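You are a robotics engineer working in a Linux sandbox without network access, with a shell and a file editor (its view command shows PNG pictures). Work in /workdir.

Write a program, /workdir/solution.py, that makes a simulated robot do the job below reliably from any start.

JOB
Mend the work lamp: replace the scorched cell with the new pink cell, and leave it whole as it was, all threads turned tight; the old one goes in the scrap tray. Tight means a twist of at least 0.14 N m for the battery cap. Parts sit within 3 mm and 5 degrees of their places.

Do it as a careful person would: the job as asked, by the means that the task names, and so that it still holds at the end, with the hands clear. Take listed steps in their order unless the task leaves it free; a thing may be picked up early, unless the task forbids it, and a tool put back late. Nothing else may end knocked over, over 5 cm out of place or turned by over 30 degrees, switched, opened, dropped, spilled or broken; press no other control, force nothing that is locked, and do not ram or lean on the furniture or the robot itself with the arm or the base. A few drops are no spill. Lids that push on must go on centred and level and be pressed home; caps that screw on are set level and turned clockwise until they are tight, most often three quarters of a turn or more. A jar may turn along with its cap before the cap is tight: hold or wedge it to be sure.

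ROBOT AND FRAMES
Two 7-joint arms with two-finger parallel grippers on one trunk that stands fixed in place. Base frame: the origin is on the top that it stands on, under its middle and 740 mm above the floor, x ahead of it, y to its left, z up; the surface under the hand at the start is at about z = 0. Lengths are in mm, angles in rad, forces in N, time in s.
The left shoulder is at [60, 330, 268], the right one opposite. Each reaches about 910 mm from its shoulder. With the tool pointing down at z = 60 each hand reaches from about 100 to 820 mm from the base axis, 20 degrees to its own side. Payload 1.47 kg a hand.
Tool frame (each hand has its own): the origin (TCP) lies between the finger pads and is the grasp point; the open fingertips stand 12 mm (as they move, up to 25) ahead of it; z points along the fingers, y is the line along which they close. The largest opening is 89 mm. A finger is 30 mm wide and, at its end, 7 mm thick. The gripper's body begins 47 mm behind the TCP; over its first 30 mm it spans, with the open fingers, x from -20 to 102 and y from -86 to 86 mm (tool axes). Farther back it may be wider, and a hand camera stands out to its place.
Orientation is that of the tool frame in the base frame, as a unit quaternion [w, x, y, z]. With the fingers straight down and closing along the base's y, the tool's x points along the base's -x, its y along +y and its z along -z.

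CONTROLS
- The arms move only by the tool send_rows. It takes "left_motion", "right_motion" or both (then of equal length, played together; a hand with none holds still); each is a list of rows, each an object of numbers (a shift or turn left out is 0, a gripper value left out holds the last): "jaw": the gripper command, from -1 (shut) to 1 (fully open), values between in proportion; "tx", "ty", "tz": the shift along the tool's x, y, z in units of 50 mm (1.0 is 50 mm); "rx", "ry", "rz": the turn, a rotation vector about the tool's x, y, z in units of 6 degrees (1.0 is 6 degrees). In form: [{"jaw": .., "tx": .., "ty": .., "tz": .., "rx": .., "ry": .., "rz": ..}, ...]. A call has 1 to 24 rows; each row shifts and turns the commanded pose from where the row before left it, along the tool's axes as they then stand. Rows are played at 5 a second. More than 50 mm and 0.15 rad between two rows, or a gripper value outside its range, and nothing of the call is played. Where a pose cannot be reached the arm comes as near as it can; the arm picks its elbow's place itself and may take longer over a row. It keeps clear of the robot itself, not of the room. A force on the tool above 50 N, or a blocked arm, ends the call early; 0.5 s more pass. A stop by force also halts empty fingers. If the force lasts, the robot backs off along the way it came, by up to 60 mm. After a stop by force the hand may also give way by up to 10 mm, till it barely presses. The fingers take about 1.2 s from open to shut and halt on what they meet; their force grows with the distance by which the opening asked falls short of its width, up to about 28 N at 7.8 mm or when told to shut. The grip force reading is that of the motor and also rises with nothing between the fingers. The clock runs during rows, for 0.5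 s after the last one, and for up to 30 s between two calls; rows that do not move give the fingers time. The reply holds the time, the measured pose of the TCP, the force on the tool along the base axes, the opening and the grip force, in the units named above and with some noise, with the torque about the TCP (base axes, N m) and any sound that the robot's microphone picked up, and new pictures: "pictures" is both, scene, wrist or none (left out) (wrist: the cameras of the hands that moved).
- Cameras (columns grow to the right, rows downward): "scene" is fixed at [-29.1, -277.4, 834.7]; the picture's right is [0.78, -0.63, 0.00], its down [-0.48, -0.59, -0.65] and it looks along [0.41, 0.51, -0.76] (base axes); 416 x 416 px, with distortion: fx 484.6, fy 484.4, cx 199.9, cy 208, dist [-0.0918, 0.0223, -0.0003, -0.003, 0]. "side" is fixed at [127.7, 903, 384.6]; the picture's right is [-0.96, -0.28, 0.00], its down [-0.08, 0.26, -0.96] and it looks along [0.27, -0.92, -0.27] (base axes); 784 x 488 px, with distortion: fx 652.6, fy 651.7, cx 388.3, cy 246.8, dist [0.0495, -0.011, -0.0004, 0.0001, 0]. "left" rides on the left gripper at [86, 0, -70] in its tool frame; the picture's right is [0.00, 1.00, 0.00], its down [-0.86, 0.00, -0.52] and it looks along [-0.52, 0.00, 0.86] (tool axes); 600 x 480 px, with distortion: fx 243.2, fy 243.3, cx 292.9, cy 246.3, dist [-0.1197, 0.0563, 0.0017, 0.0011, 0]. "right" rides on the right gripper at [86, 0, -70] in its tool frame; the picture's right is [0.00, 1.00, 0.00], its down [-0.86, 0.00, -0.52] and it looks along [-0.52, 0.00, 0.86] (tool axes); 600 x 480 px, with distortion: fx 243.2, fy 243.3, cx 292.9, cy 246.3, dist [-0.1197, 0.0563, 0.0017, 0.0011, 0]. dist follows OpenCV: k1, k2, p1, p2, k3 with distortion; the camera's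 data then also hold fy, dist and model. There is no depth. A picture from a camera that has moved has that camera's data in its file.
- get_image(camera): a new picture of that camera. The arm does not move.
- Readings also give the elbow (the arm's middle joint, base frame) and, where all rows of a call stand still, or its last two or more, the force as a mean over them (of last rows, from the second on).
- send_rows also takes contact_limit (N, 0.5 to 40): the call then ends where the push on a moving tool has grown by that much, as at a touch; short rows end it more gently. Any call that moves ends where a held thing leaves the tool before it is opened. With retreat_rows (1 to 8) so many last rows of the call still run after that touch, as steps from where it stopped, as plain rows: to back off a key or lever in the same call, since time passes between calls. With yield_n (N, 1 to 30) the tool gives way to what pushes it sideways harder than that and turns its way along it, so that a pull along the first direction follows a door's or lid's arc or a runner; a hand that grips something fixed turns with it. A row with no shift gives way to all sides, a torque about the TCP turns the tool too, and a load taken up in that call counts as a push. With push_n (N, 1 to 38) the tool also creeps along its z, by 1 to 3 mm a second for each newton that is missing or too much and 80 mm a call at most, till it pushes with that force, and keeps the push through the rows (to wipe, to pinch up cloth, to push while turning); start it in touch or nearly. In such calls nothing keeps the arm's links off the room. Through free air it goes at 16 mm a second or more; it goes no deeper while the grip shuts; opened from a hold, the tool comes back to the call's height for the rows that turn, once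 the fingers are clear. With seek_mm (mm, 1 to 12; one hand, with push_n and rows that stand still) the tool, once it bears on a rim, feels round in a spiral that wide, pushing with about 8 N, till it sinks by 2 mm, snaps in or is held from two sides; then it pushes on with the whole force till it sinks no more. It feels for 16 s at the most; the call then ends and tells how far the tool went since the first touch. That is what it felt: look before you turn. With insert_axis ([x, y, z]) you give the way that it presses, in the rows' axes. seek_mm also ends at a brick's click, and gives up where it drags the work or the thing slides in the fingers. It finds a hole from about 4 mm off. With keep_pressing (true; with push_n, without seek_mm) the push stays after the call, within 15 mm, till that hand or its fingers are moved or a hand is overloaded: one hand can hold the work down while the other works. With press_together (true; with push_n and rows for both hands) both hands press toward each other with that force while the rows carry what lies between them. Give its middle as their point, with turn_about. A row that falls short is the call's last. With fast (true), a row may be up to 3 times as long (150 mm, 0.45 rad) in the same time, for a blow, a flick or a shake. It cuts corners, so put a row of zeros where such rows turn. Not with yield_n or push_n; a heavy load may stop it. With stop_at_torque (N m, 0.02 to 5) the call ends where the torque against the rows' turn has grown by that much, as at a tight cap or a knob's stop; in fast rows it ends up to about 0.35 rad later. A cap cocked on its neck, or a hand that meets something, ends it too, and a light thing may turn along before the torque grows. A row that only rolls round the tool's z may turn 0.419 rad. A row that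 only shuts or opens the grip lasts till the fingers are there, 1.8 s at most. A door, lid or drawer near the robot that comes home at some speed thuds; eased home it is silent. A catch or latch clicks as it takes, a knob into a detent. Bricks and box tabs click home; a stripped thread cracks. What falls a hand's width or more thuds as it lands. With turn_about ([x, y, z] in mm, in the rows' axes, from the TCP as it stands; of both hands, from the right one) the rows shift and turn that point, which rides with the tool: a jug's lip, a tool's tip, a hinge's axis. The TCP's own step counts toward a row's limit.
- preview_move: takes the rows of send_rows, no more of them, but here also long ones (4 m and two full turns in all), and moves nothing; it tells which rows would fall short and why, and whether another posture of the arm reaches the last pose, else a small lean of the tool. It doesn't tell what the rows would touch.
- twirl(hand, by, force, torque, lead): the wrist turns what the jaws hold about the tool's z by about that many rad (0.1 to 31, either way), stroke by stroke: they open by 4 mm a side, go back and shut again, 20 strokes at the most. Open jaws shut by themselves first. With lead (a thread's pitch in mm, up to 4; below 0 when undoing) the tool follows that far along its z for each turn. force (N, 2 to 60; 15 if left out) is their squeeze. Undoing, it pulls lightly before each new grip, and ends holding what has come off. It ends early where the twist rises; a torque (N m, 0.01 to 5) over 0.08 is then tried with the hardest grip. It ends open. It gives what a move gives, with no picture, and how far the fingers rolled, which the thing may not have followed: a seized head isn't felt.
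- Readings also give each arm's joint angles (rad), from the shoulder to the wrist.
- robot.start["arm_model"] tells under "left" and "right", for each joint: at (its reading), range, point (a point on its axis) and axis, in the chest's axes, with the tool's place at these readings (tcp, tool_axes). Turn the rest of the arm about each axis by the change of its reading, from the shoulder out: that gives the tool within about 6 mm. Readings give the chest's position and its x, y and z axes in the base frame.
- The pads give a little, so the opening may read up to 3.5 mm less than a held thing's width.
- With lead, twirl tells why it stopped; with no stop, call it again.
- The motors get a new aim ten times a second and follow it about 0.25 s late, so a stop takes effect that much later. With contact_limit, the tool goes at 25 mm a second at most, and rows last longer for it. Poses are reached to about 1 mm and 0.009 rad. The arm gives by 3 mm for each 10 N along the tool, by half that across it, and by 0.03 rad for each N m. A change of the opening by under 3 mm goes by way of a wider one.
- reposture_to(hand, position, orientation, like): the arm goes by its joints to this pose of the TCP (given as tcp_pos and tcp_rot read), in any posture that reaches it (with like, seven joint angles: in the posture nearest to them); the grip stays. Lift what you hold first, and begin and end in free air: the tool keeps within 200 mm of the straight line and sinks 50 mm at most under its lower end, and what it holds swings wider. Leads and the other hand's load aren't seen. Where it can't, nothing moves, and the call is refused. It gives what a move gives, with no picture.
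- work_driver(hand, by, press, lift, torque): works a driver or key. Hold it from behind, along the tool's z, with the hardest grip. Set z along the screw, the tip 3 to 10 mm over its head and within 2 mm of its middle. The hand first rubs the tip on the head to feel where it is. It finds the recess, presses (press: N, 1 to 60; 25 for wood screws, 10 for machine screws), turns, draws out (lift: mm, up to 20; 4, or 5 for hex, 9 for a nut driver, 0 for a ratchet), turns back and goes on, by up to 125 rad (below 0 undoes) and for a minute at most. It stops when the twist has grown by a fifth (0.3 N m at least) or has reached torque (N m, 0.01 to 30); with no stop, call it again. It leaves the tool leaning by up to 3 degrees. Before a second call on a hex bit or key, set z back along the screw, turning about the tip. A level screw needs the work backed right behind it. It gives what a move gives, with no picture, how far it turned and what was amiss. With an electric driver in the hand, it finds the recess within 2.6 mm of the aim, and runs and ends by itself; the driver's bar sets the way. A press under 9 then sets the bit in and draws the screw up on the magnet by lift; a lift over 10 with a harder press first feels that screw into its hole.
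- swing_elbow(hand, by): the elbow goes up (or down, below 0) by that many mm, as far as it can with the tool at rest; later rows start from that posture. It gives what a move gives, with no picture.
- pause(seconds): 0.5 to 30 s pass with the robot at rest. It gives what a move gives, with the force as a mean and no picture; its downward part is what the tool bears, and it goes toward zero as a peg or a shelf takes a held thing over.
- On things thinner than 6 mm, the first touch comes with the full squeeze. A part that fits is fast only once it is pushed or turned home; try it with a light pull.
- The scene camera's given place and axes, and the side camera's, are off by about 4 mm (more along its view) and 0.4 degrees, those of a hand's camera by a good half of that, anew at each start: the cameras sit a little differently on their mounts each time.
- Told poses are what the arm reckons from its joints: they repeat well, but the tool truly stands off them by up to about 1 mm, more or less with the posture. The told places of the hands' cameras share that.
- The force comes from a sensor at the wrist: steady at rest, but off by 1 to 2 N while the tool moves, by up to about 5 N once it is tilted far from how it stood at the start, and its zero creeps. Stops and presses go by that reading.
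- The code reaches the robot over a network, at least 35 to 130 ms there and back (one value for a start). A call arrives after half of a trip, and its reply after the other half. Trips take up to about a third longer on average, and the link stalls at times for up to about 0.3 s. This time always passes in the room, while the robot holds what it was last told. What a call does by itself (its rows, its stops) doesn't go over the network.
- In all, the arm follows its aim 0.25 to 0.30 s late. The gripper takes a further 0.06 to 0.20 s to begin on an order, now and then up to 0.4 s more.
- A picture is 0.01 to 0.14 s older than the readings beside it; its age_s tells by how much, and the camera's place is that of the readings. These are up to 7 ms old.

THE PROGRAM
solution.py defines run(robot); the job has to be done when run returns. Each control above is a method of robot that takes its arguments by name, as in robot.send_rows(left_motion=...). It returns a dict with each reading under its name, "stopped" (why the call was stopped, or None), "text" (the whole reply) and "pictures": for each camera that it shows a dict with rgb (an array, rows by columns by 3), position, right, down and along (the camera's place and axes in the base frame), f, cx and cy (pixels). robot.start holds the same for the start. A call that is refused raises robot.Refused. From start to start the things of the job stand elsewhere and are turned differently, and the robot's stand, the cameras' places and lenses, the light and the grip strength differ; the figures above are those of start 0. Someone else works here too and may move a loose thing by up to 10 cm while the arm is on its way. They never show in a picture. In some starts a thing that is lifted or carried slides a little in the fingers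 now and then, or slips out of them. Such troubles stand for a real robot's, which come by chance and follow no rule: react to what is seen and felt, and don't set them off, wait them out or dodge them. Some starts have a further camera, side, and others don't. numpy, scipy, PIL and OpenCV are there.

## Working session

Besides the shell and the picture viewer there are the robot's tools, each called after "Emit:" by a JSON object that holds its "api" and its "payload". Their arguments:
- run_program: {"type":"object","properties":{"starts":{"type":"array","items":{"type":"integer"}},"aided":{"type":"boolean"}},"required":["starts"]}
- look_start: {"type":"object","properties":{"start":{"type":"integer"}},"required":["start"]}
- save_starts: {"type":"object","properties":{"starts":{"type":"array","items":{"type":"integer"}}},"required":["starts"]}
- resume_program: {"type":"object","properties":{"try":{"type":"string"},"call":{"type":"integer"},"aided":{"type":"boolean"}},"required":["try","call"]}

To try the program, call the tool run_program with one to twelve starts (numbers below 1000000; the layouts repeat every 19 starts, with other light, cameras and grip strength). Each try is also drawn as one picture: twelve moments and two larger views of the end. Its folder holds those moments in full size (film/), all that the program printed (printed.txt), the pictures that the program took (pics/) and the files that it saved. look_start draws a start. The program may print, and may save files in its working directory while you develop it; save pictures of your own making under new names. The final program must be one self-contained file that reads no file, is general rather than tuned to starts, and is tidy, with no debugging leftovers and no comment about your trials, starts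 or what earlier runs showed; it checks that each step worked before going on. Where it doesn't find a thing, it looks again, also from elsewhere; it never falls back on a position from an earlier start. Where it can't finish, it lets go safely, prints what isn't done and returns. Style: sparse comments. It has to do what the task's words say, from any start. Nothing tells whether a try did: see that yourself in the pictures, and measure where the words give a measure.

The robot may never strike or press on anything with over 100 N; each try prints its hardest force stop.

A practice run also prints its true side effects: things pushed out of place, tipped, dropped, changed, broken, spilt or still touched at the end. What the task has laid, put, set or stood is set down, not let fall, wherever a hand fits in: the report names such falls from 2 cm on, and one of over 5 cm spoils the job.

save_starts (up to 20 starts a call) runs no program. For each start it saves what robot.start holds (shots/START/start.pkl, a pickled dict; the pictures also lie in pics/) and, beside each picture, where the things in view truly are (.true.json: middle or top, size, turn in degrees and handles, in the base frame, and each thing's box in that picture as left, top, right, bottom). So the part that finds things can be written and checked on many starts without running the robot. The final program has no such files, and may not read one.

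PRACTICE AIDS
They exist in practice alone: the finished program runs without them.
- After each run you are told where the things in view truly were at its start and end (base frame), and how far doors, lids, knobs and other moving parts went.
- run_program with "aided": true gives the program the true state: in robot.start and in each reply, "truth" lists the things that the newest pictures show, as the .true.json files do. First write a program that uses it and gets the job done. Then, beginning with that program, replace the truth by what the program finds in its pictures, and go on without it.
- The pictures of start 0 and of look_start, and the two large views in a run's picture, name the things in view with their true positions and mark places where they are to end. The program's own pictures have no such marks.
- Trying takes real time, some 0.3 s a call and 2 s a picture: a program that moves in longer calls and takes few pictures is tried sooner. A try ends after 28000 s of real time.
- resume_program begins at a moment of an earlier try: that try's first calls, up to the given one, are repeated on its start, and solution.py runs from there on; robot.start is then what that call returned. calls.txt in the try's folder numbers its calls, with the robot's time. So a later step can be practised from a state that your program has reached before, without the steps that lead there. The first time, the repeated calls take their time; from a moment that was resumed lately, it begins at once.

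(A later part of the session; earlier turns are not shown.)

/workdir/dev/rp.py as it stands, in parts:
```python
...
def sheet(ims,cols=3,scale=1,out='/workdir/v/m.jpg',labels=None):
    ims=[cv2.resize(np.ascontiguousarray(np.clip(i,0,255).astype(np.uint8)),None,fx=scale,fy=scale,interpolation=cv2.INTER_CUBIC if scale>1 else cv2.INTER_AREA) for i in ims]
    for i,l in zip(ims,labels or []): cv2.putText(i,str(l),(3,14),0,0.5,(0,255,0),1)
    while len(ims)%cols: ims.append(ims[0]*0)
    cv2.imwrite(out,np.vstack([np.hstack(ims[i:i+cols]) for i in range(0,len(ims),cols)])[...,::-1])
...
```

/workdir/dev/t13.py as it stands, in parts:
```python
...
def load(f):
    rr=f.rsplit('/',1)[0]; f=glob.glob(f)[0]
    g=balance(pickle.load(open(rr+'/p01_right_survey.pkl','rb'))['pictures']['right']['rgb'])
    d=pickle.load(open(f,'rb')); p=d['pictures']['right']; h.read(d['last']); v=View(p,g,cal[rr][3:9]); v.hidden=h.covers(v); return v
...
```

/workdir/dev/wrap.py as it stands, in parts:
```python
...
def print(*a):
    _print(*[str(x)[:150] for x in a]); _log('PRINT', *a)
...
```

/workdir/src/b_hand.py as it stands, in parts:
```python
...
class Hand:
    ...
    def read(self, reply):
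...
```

View /workdir/v/chk019.jpg

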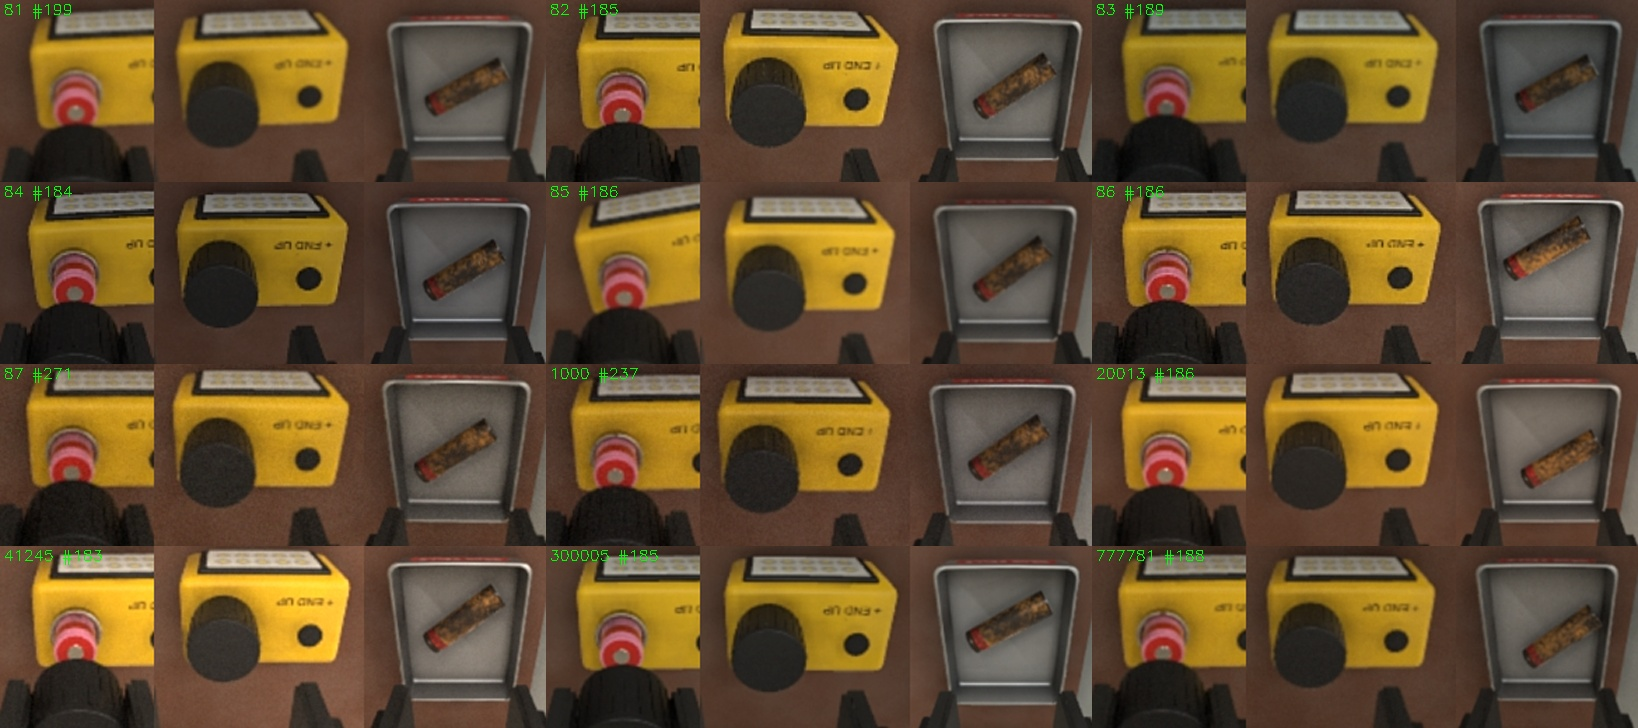

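View /workdir/v/s87.jpg

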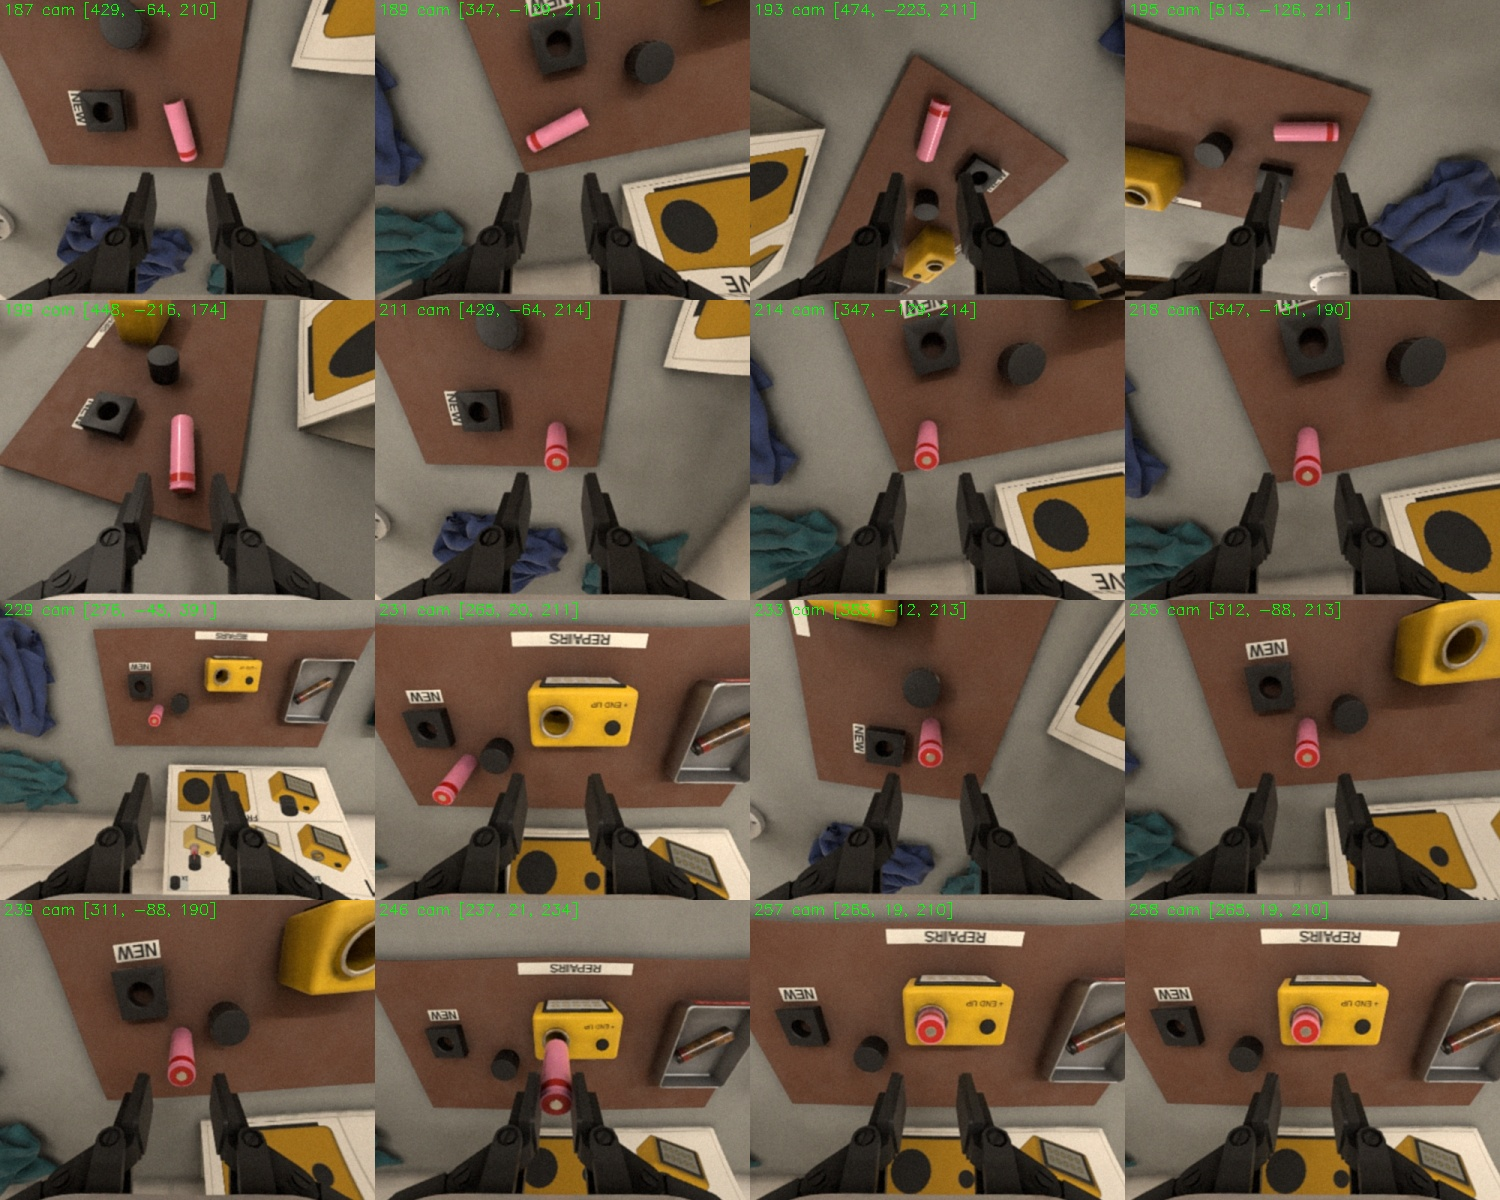

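```bash
cd /workdir && for d in runs/019_*; do echo "== $d: $(wc -l < $d/calls.txt) calls, $(tail -1 $d/calls.txt)"; cat $d/printed.txt; done
cat > /tmp/s2.py <<'E'
__name__='x'; exec(open('/workdir/dev/rp.py').read())
def mk(s,lo,hi,cols,sc):
    d='runs/019_start%d/pics/'%s
    ns=[int(f.split('/')[-1][:3]) for f in sorted(glob.glob(d+'*_right.png'))]
    ims=[];labs=[]
    for n in ns:
        if lo<=n<=hi:
            ims.append(cv2.imread(d+'%03d_right.png'%n)[...,::-1][40:440,50:550]*1.3)
            p=json.load(open(d+'%03d_right.json'%n))['position']
            labs.append('%d cam %s'%(n,[int(x) for x in p]))
    print(s,len(ims)); sheet(ims,cols,sc,out='/workdir/v/s%db.jpg'%s,labels=labs)
mk(87,110,187,4,0.7); mk(1000,100,237,6,0.55); mk(81,100,199,6,0.55)
E
python /tmp/s2.py
```

```text
== runs/019_start1000: 288 calls, 288 491.6 s send_rows
The cap took a twist of 0.22 N m.
The lamp is mended.
== runs/019_start20013: 246 calls, 246 401.4 s send_rows
The cap took a twist of 0.21 N m.
The lamp is mended.
== runs/019_start300005: 240 calls, 240 402.5 s send_rows
The cap took a twist of 0.21 N m.
The lamp is mended.
== runs/019_start41245: 238 calls, 238 392.6 s send_rows
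The cap took a twist of 0.21 N m.
The lamp is mended.
== runs/019_start777781: 245 calls, 245 412.0 s send_rows
The cap took a twist of 0.22 N m.
The lamp is mended.
== runs/019_start81: 251 calls, 251 422.8 s send_rows
The cap took a twist of 0.22 N m.
The lamp is mended.
== runs/019_start82: 241 calls, 241 397.1 s send_rows
The cap took a twist of 0.22 N m.
The lamp is mended.
== runs/019_start83: 244 calls, 244 416.8 s send_rows
The cap took a twist of 0.21 N m.
The lamp is mended.
== runs/019_start84: 237 calls, 237 394.4 s send_rows
The cap took a twist of 0.21 N m.
The lamp is mended.
== runs/019_start85: 241 calls, 241 402.1 s send_rows
The cap took a twist of 0.21 N m.
The lamp is mended.
== runs/019_start86: 240 calls, 240 408.6 s send_rows
The cap took a twist of 0.21 N m.
The lamp is mended.
== runs/019_start87: 320 calls, 320 537.4 s send_rows
Setback: stopped in row 1 (right hand): the held thing left the tool; the commanded pose is now the measured one
Setback: stopped in row 11 (right hand): the held thing left the tool; the commanded pose is now the measured one
The cap took a twist of 0.23 N m.
The lamp is mended.
87 15
1000 27
81 17
```

View /workdir/v/s87b.jpg

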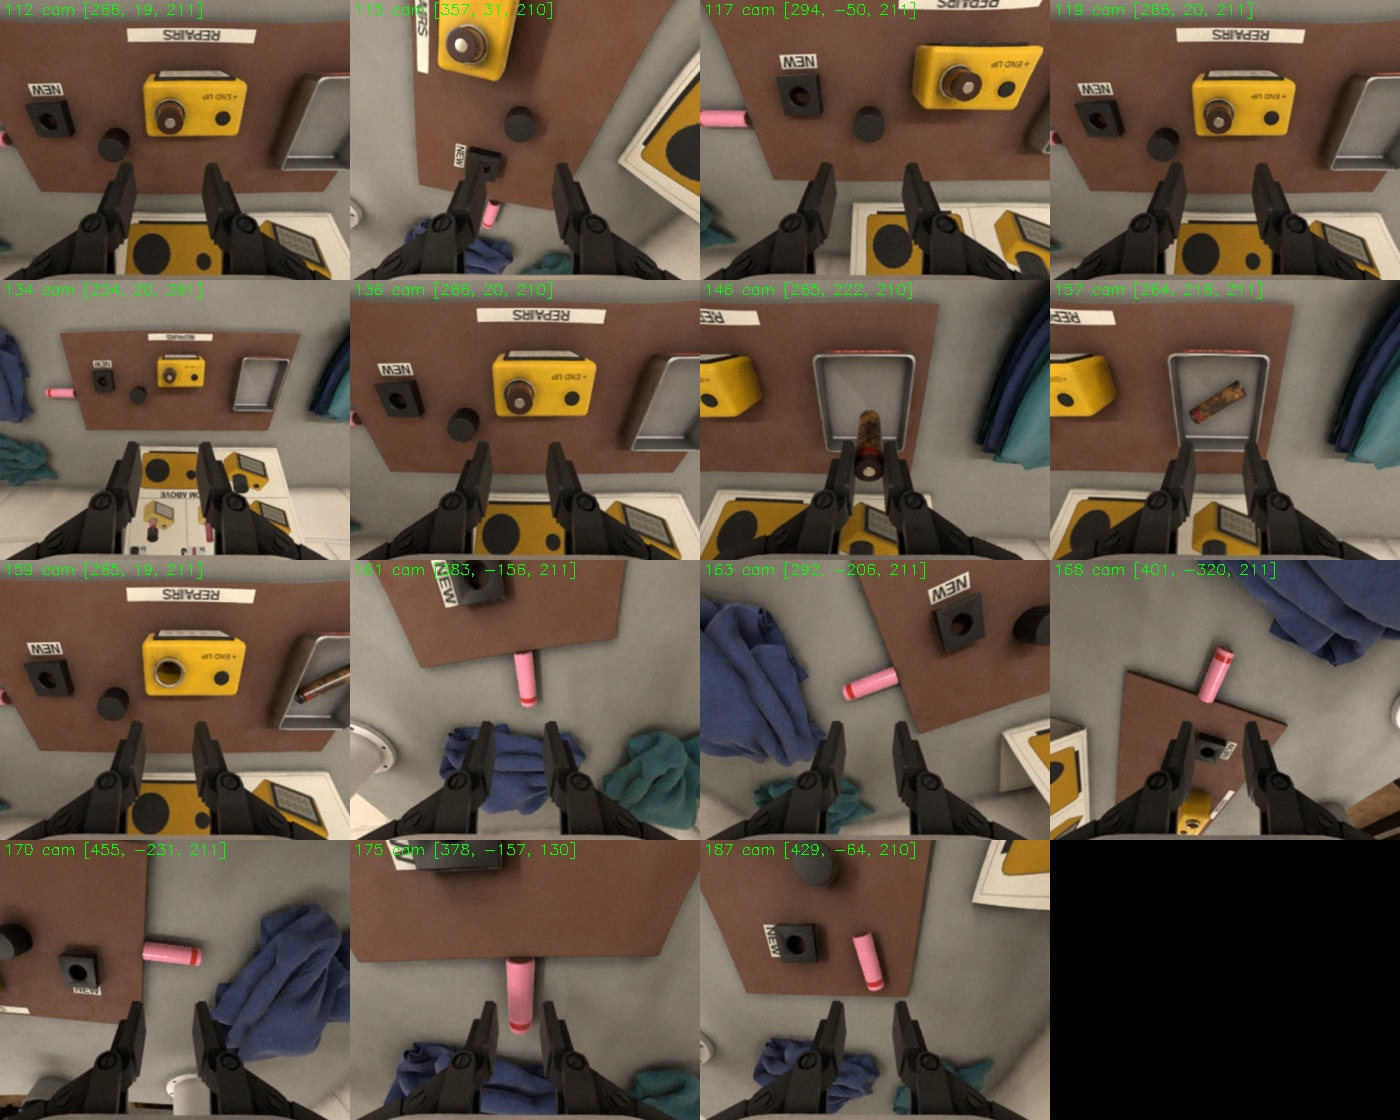

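View /workdir/v/s1000b.jpg

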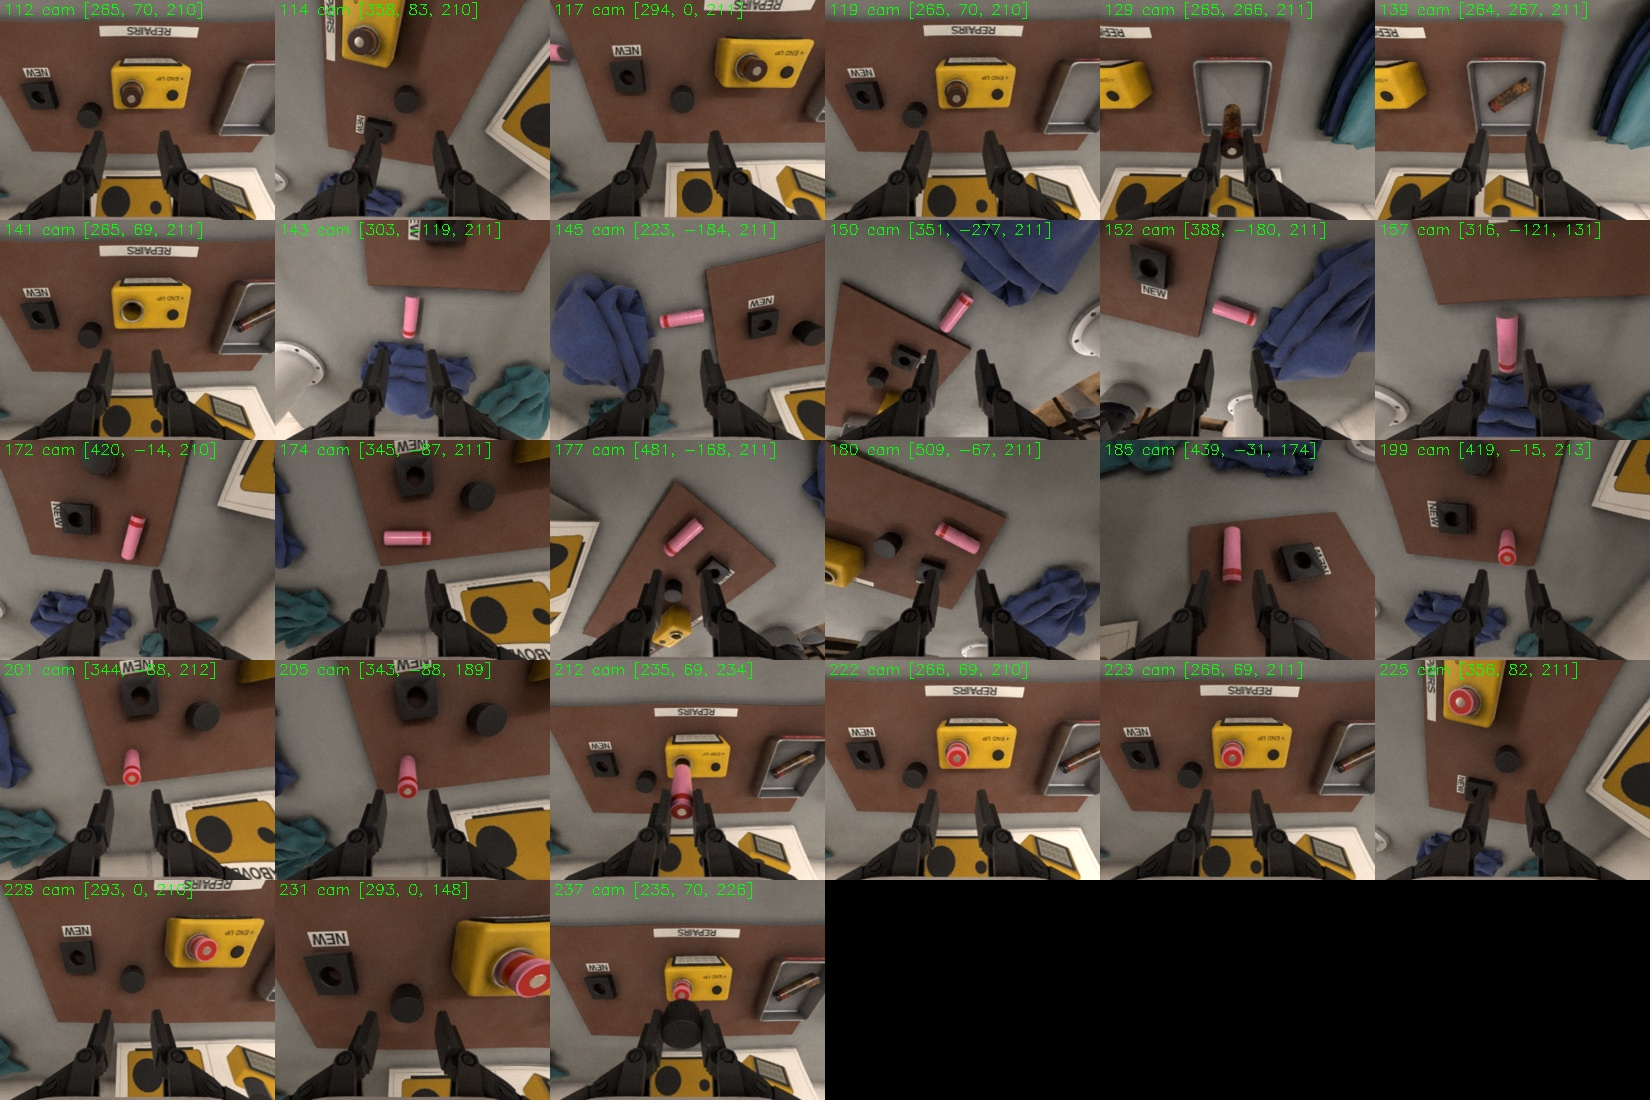

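View /workdir/v/s81b.jpg

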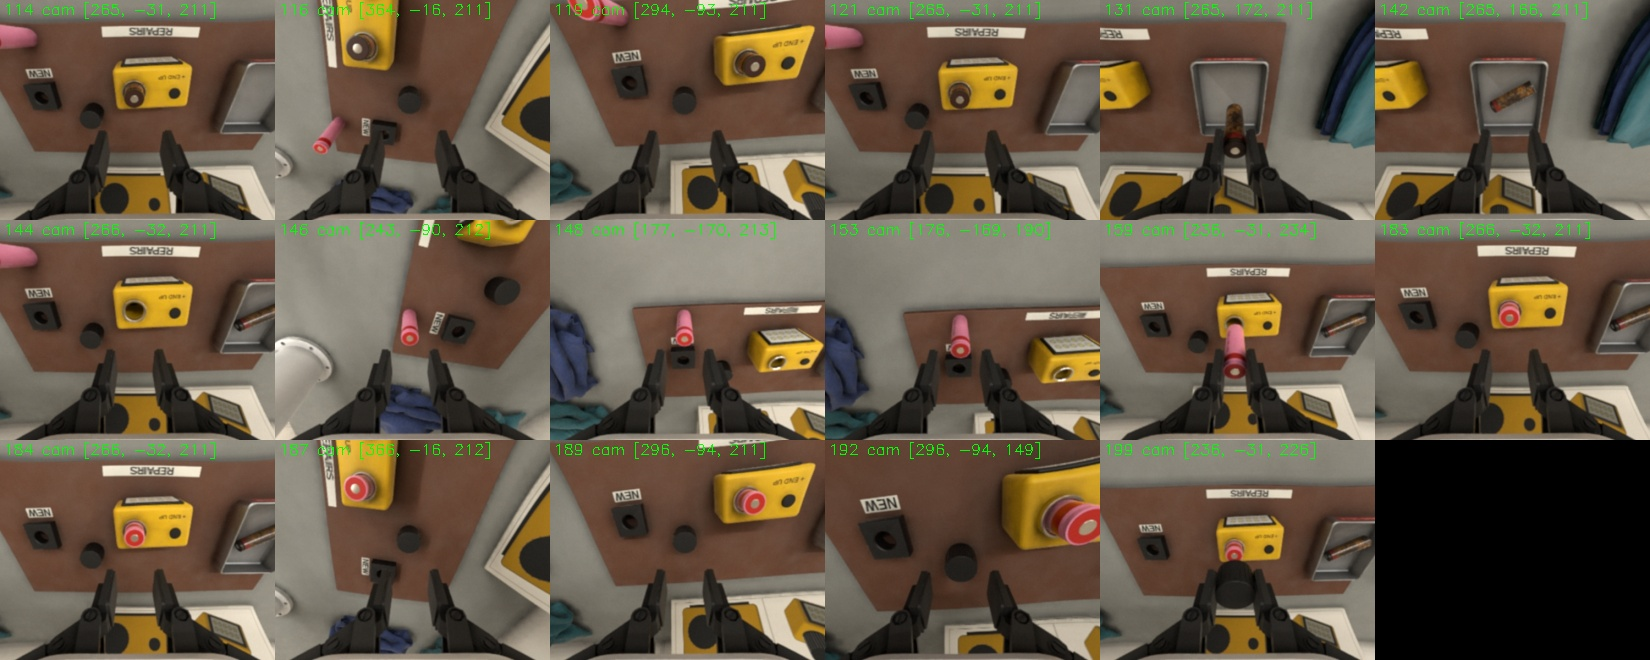

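```bash
cd /workdir && cat > /tmp/s3.py <<'E'
__name__='x'; exec(open('/workdir/dev/rp.py').read())
ims=[];labs=[]
for s in (87,1000,81):
    d='runs/019_start%d/pics/'%s
    F=sorted(glob.glob(d+'*_right.png'))
    early=[f for f in F if int(f.split('/')[-1][:3])<60]
    ims.append(cv2.resize(cv2.imread(d+'000_scene.png')[...,::-1][40:373],(600,480))*1.2); labs.append('%d scene 000'%s)
    for f in (early[0],early[1],early[2]):
        ims.append(cv2.imread(f)[...,::-1]*1.3); labs.append('%d right %s'%(s,f.split('/')[-1][:3]))
sheet(ims,4,0.7,out='/workdir/v/s0.jpg',labels=labs)
E
python /tmp/s3.py; cmp solution.py runs/019_start87/solution.py && echo "solution.py is the tested one"
```

```text
solution.py is the tested one
```

View /workdir/v/s0.jpg

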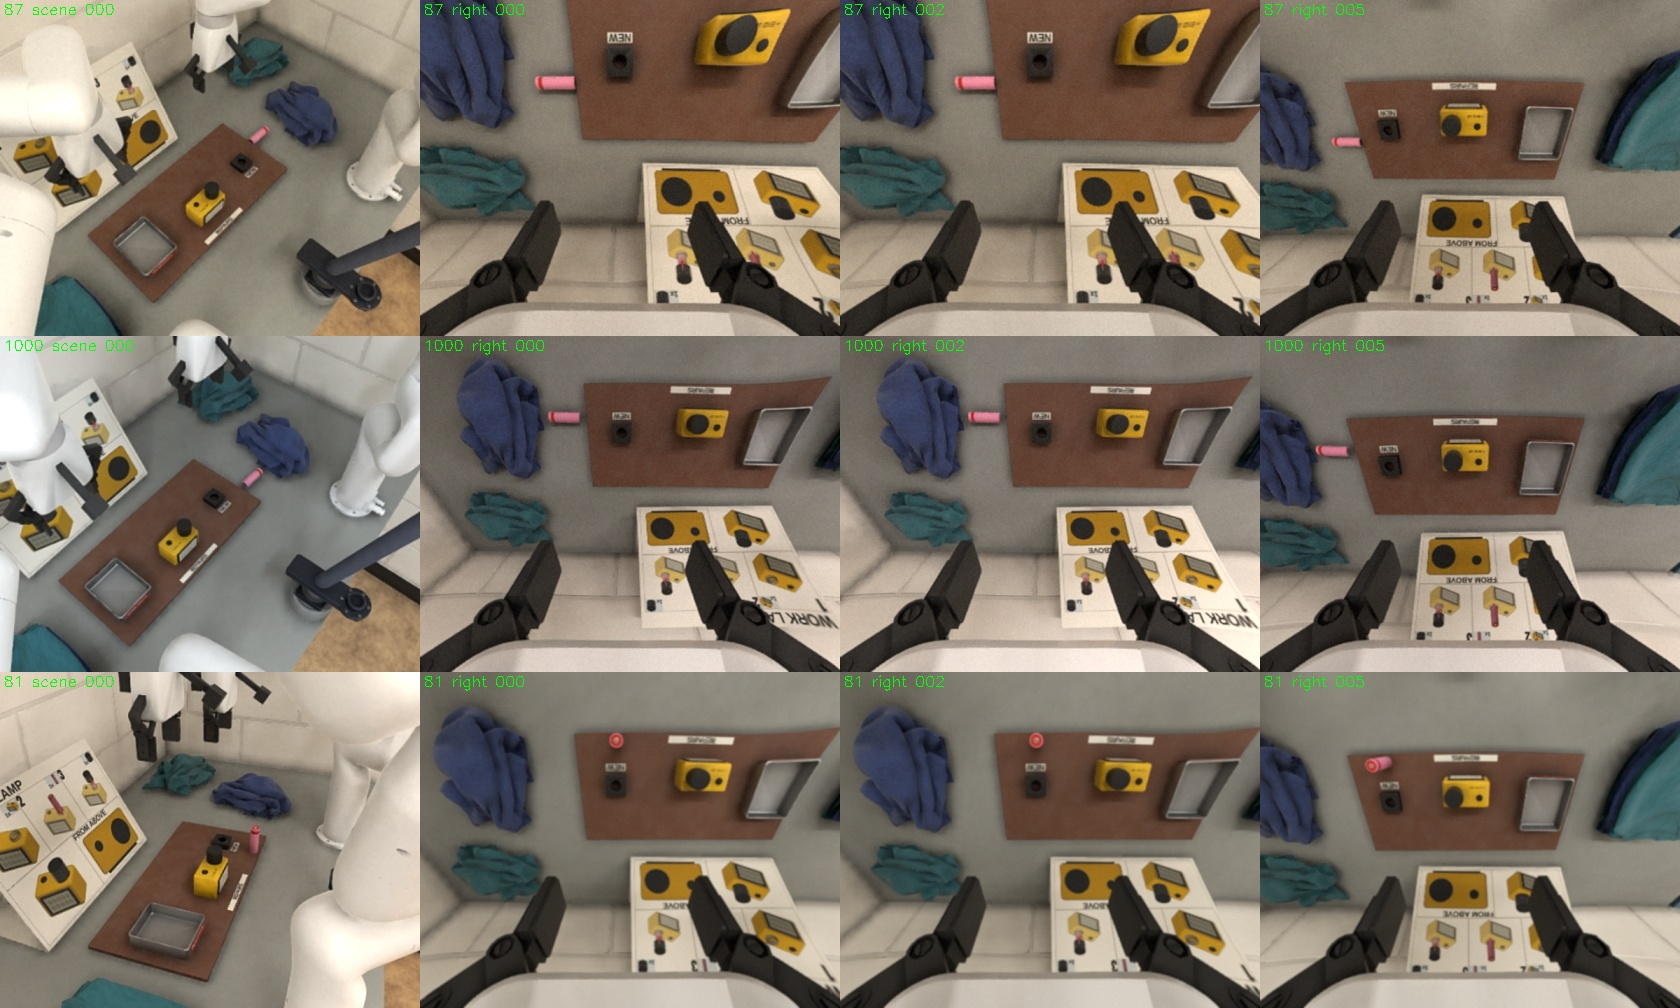

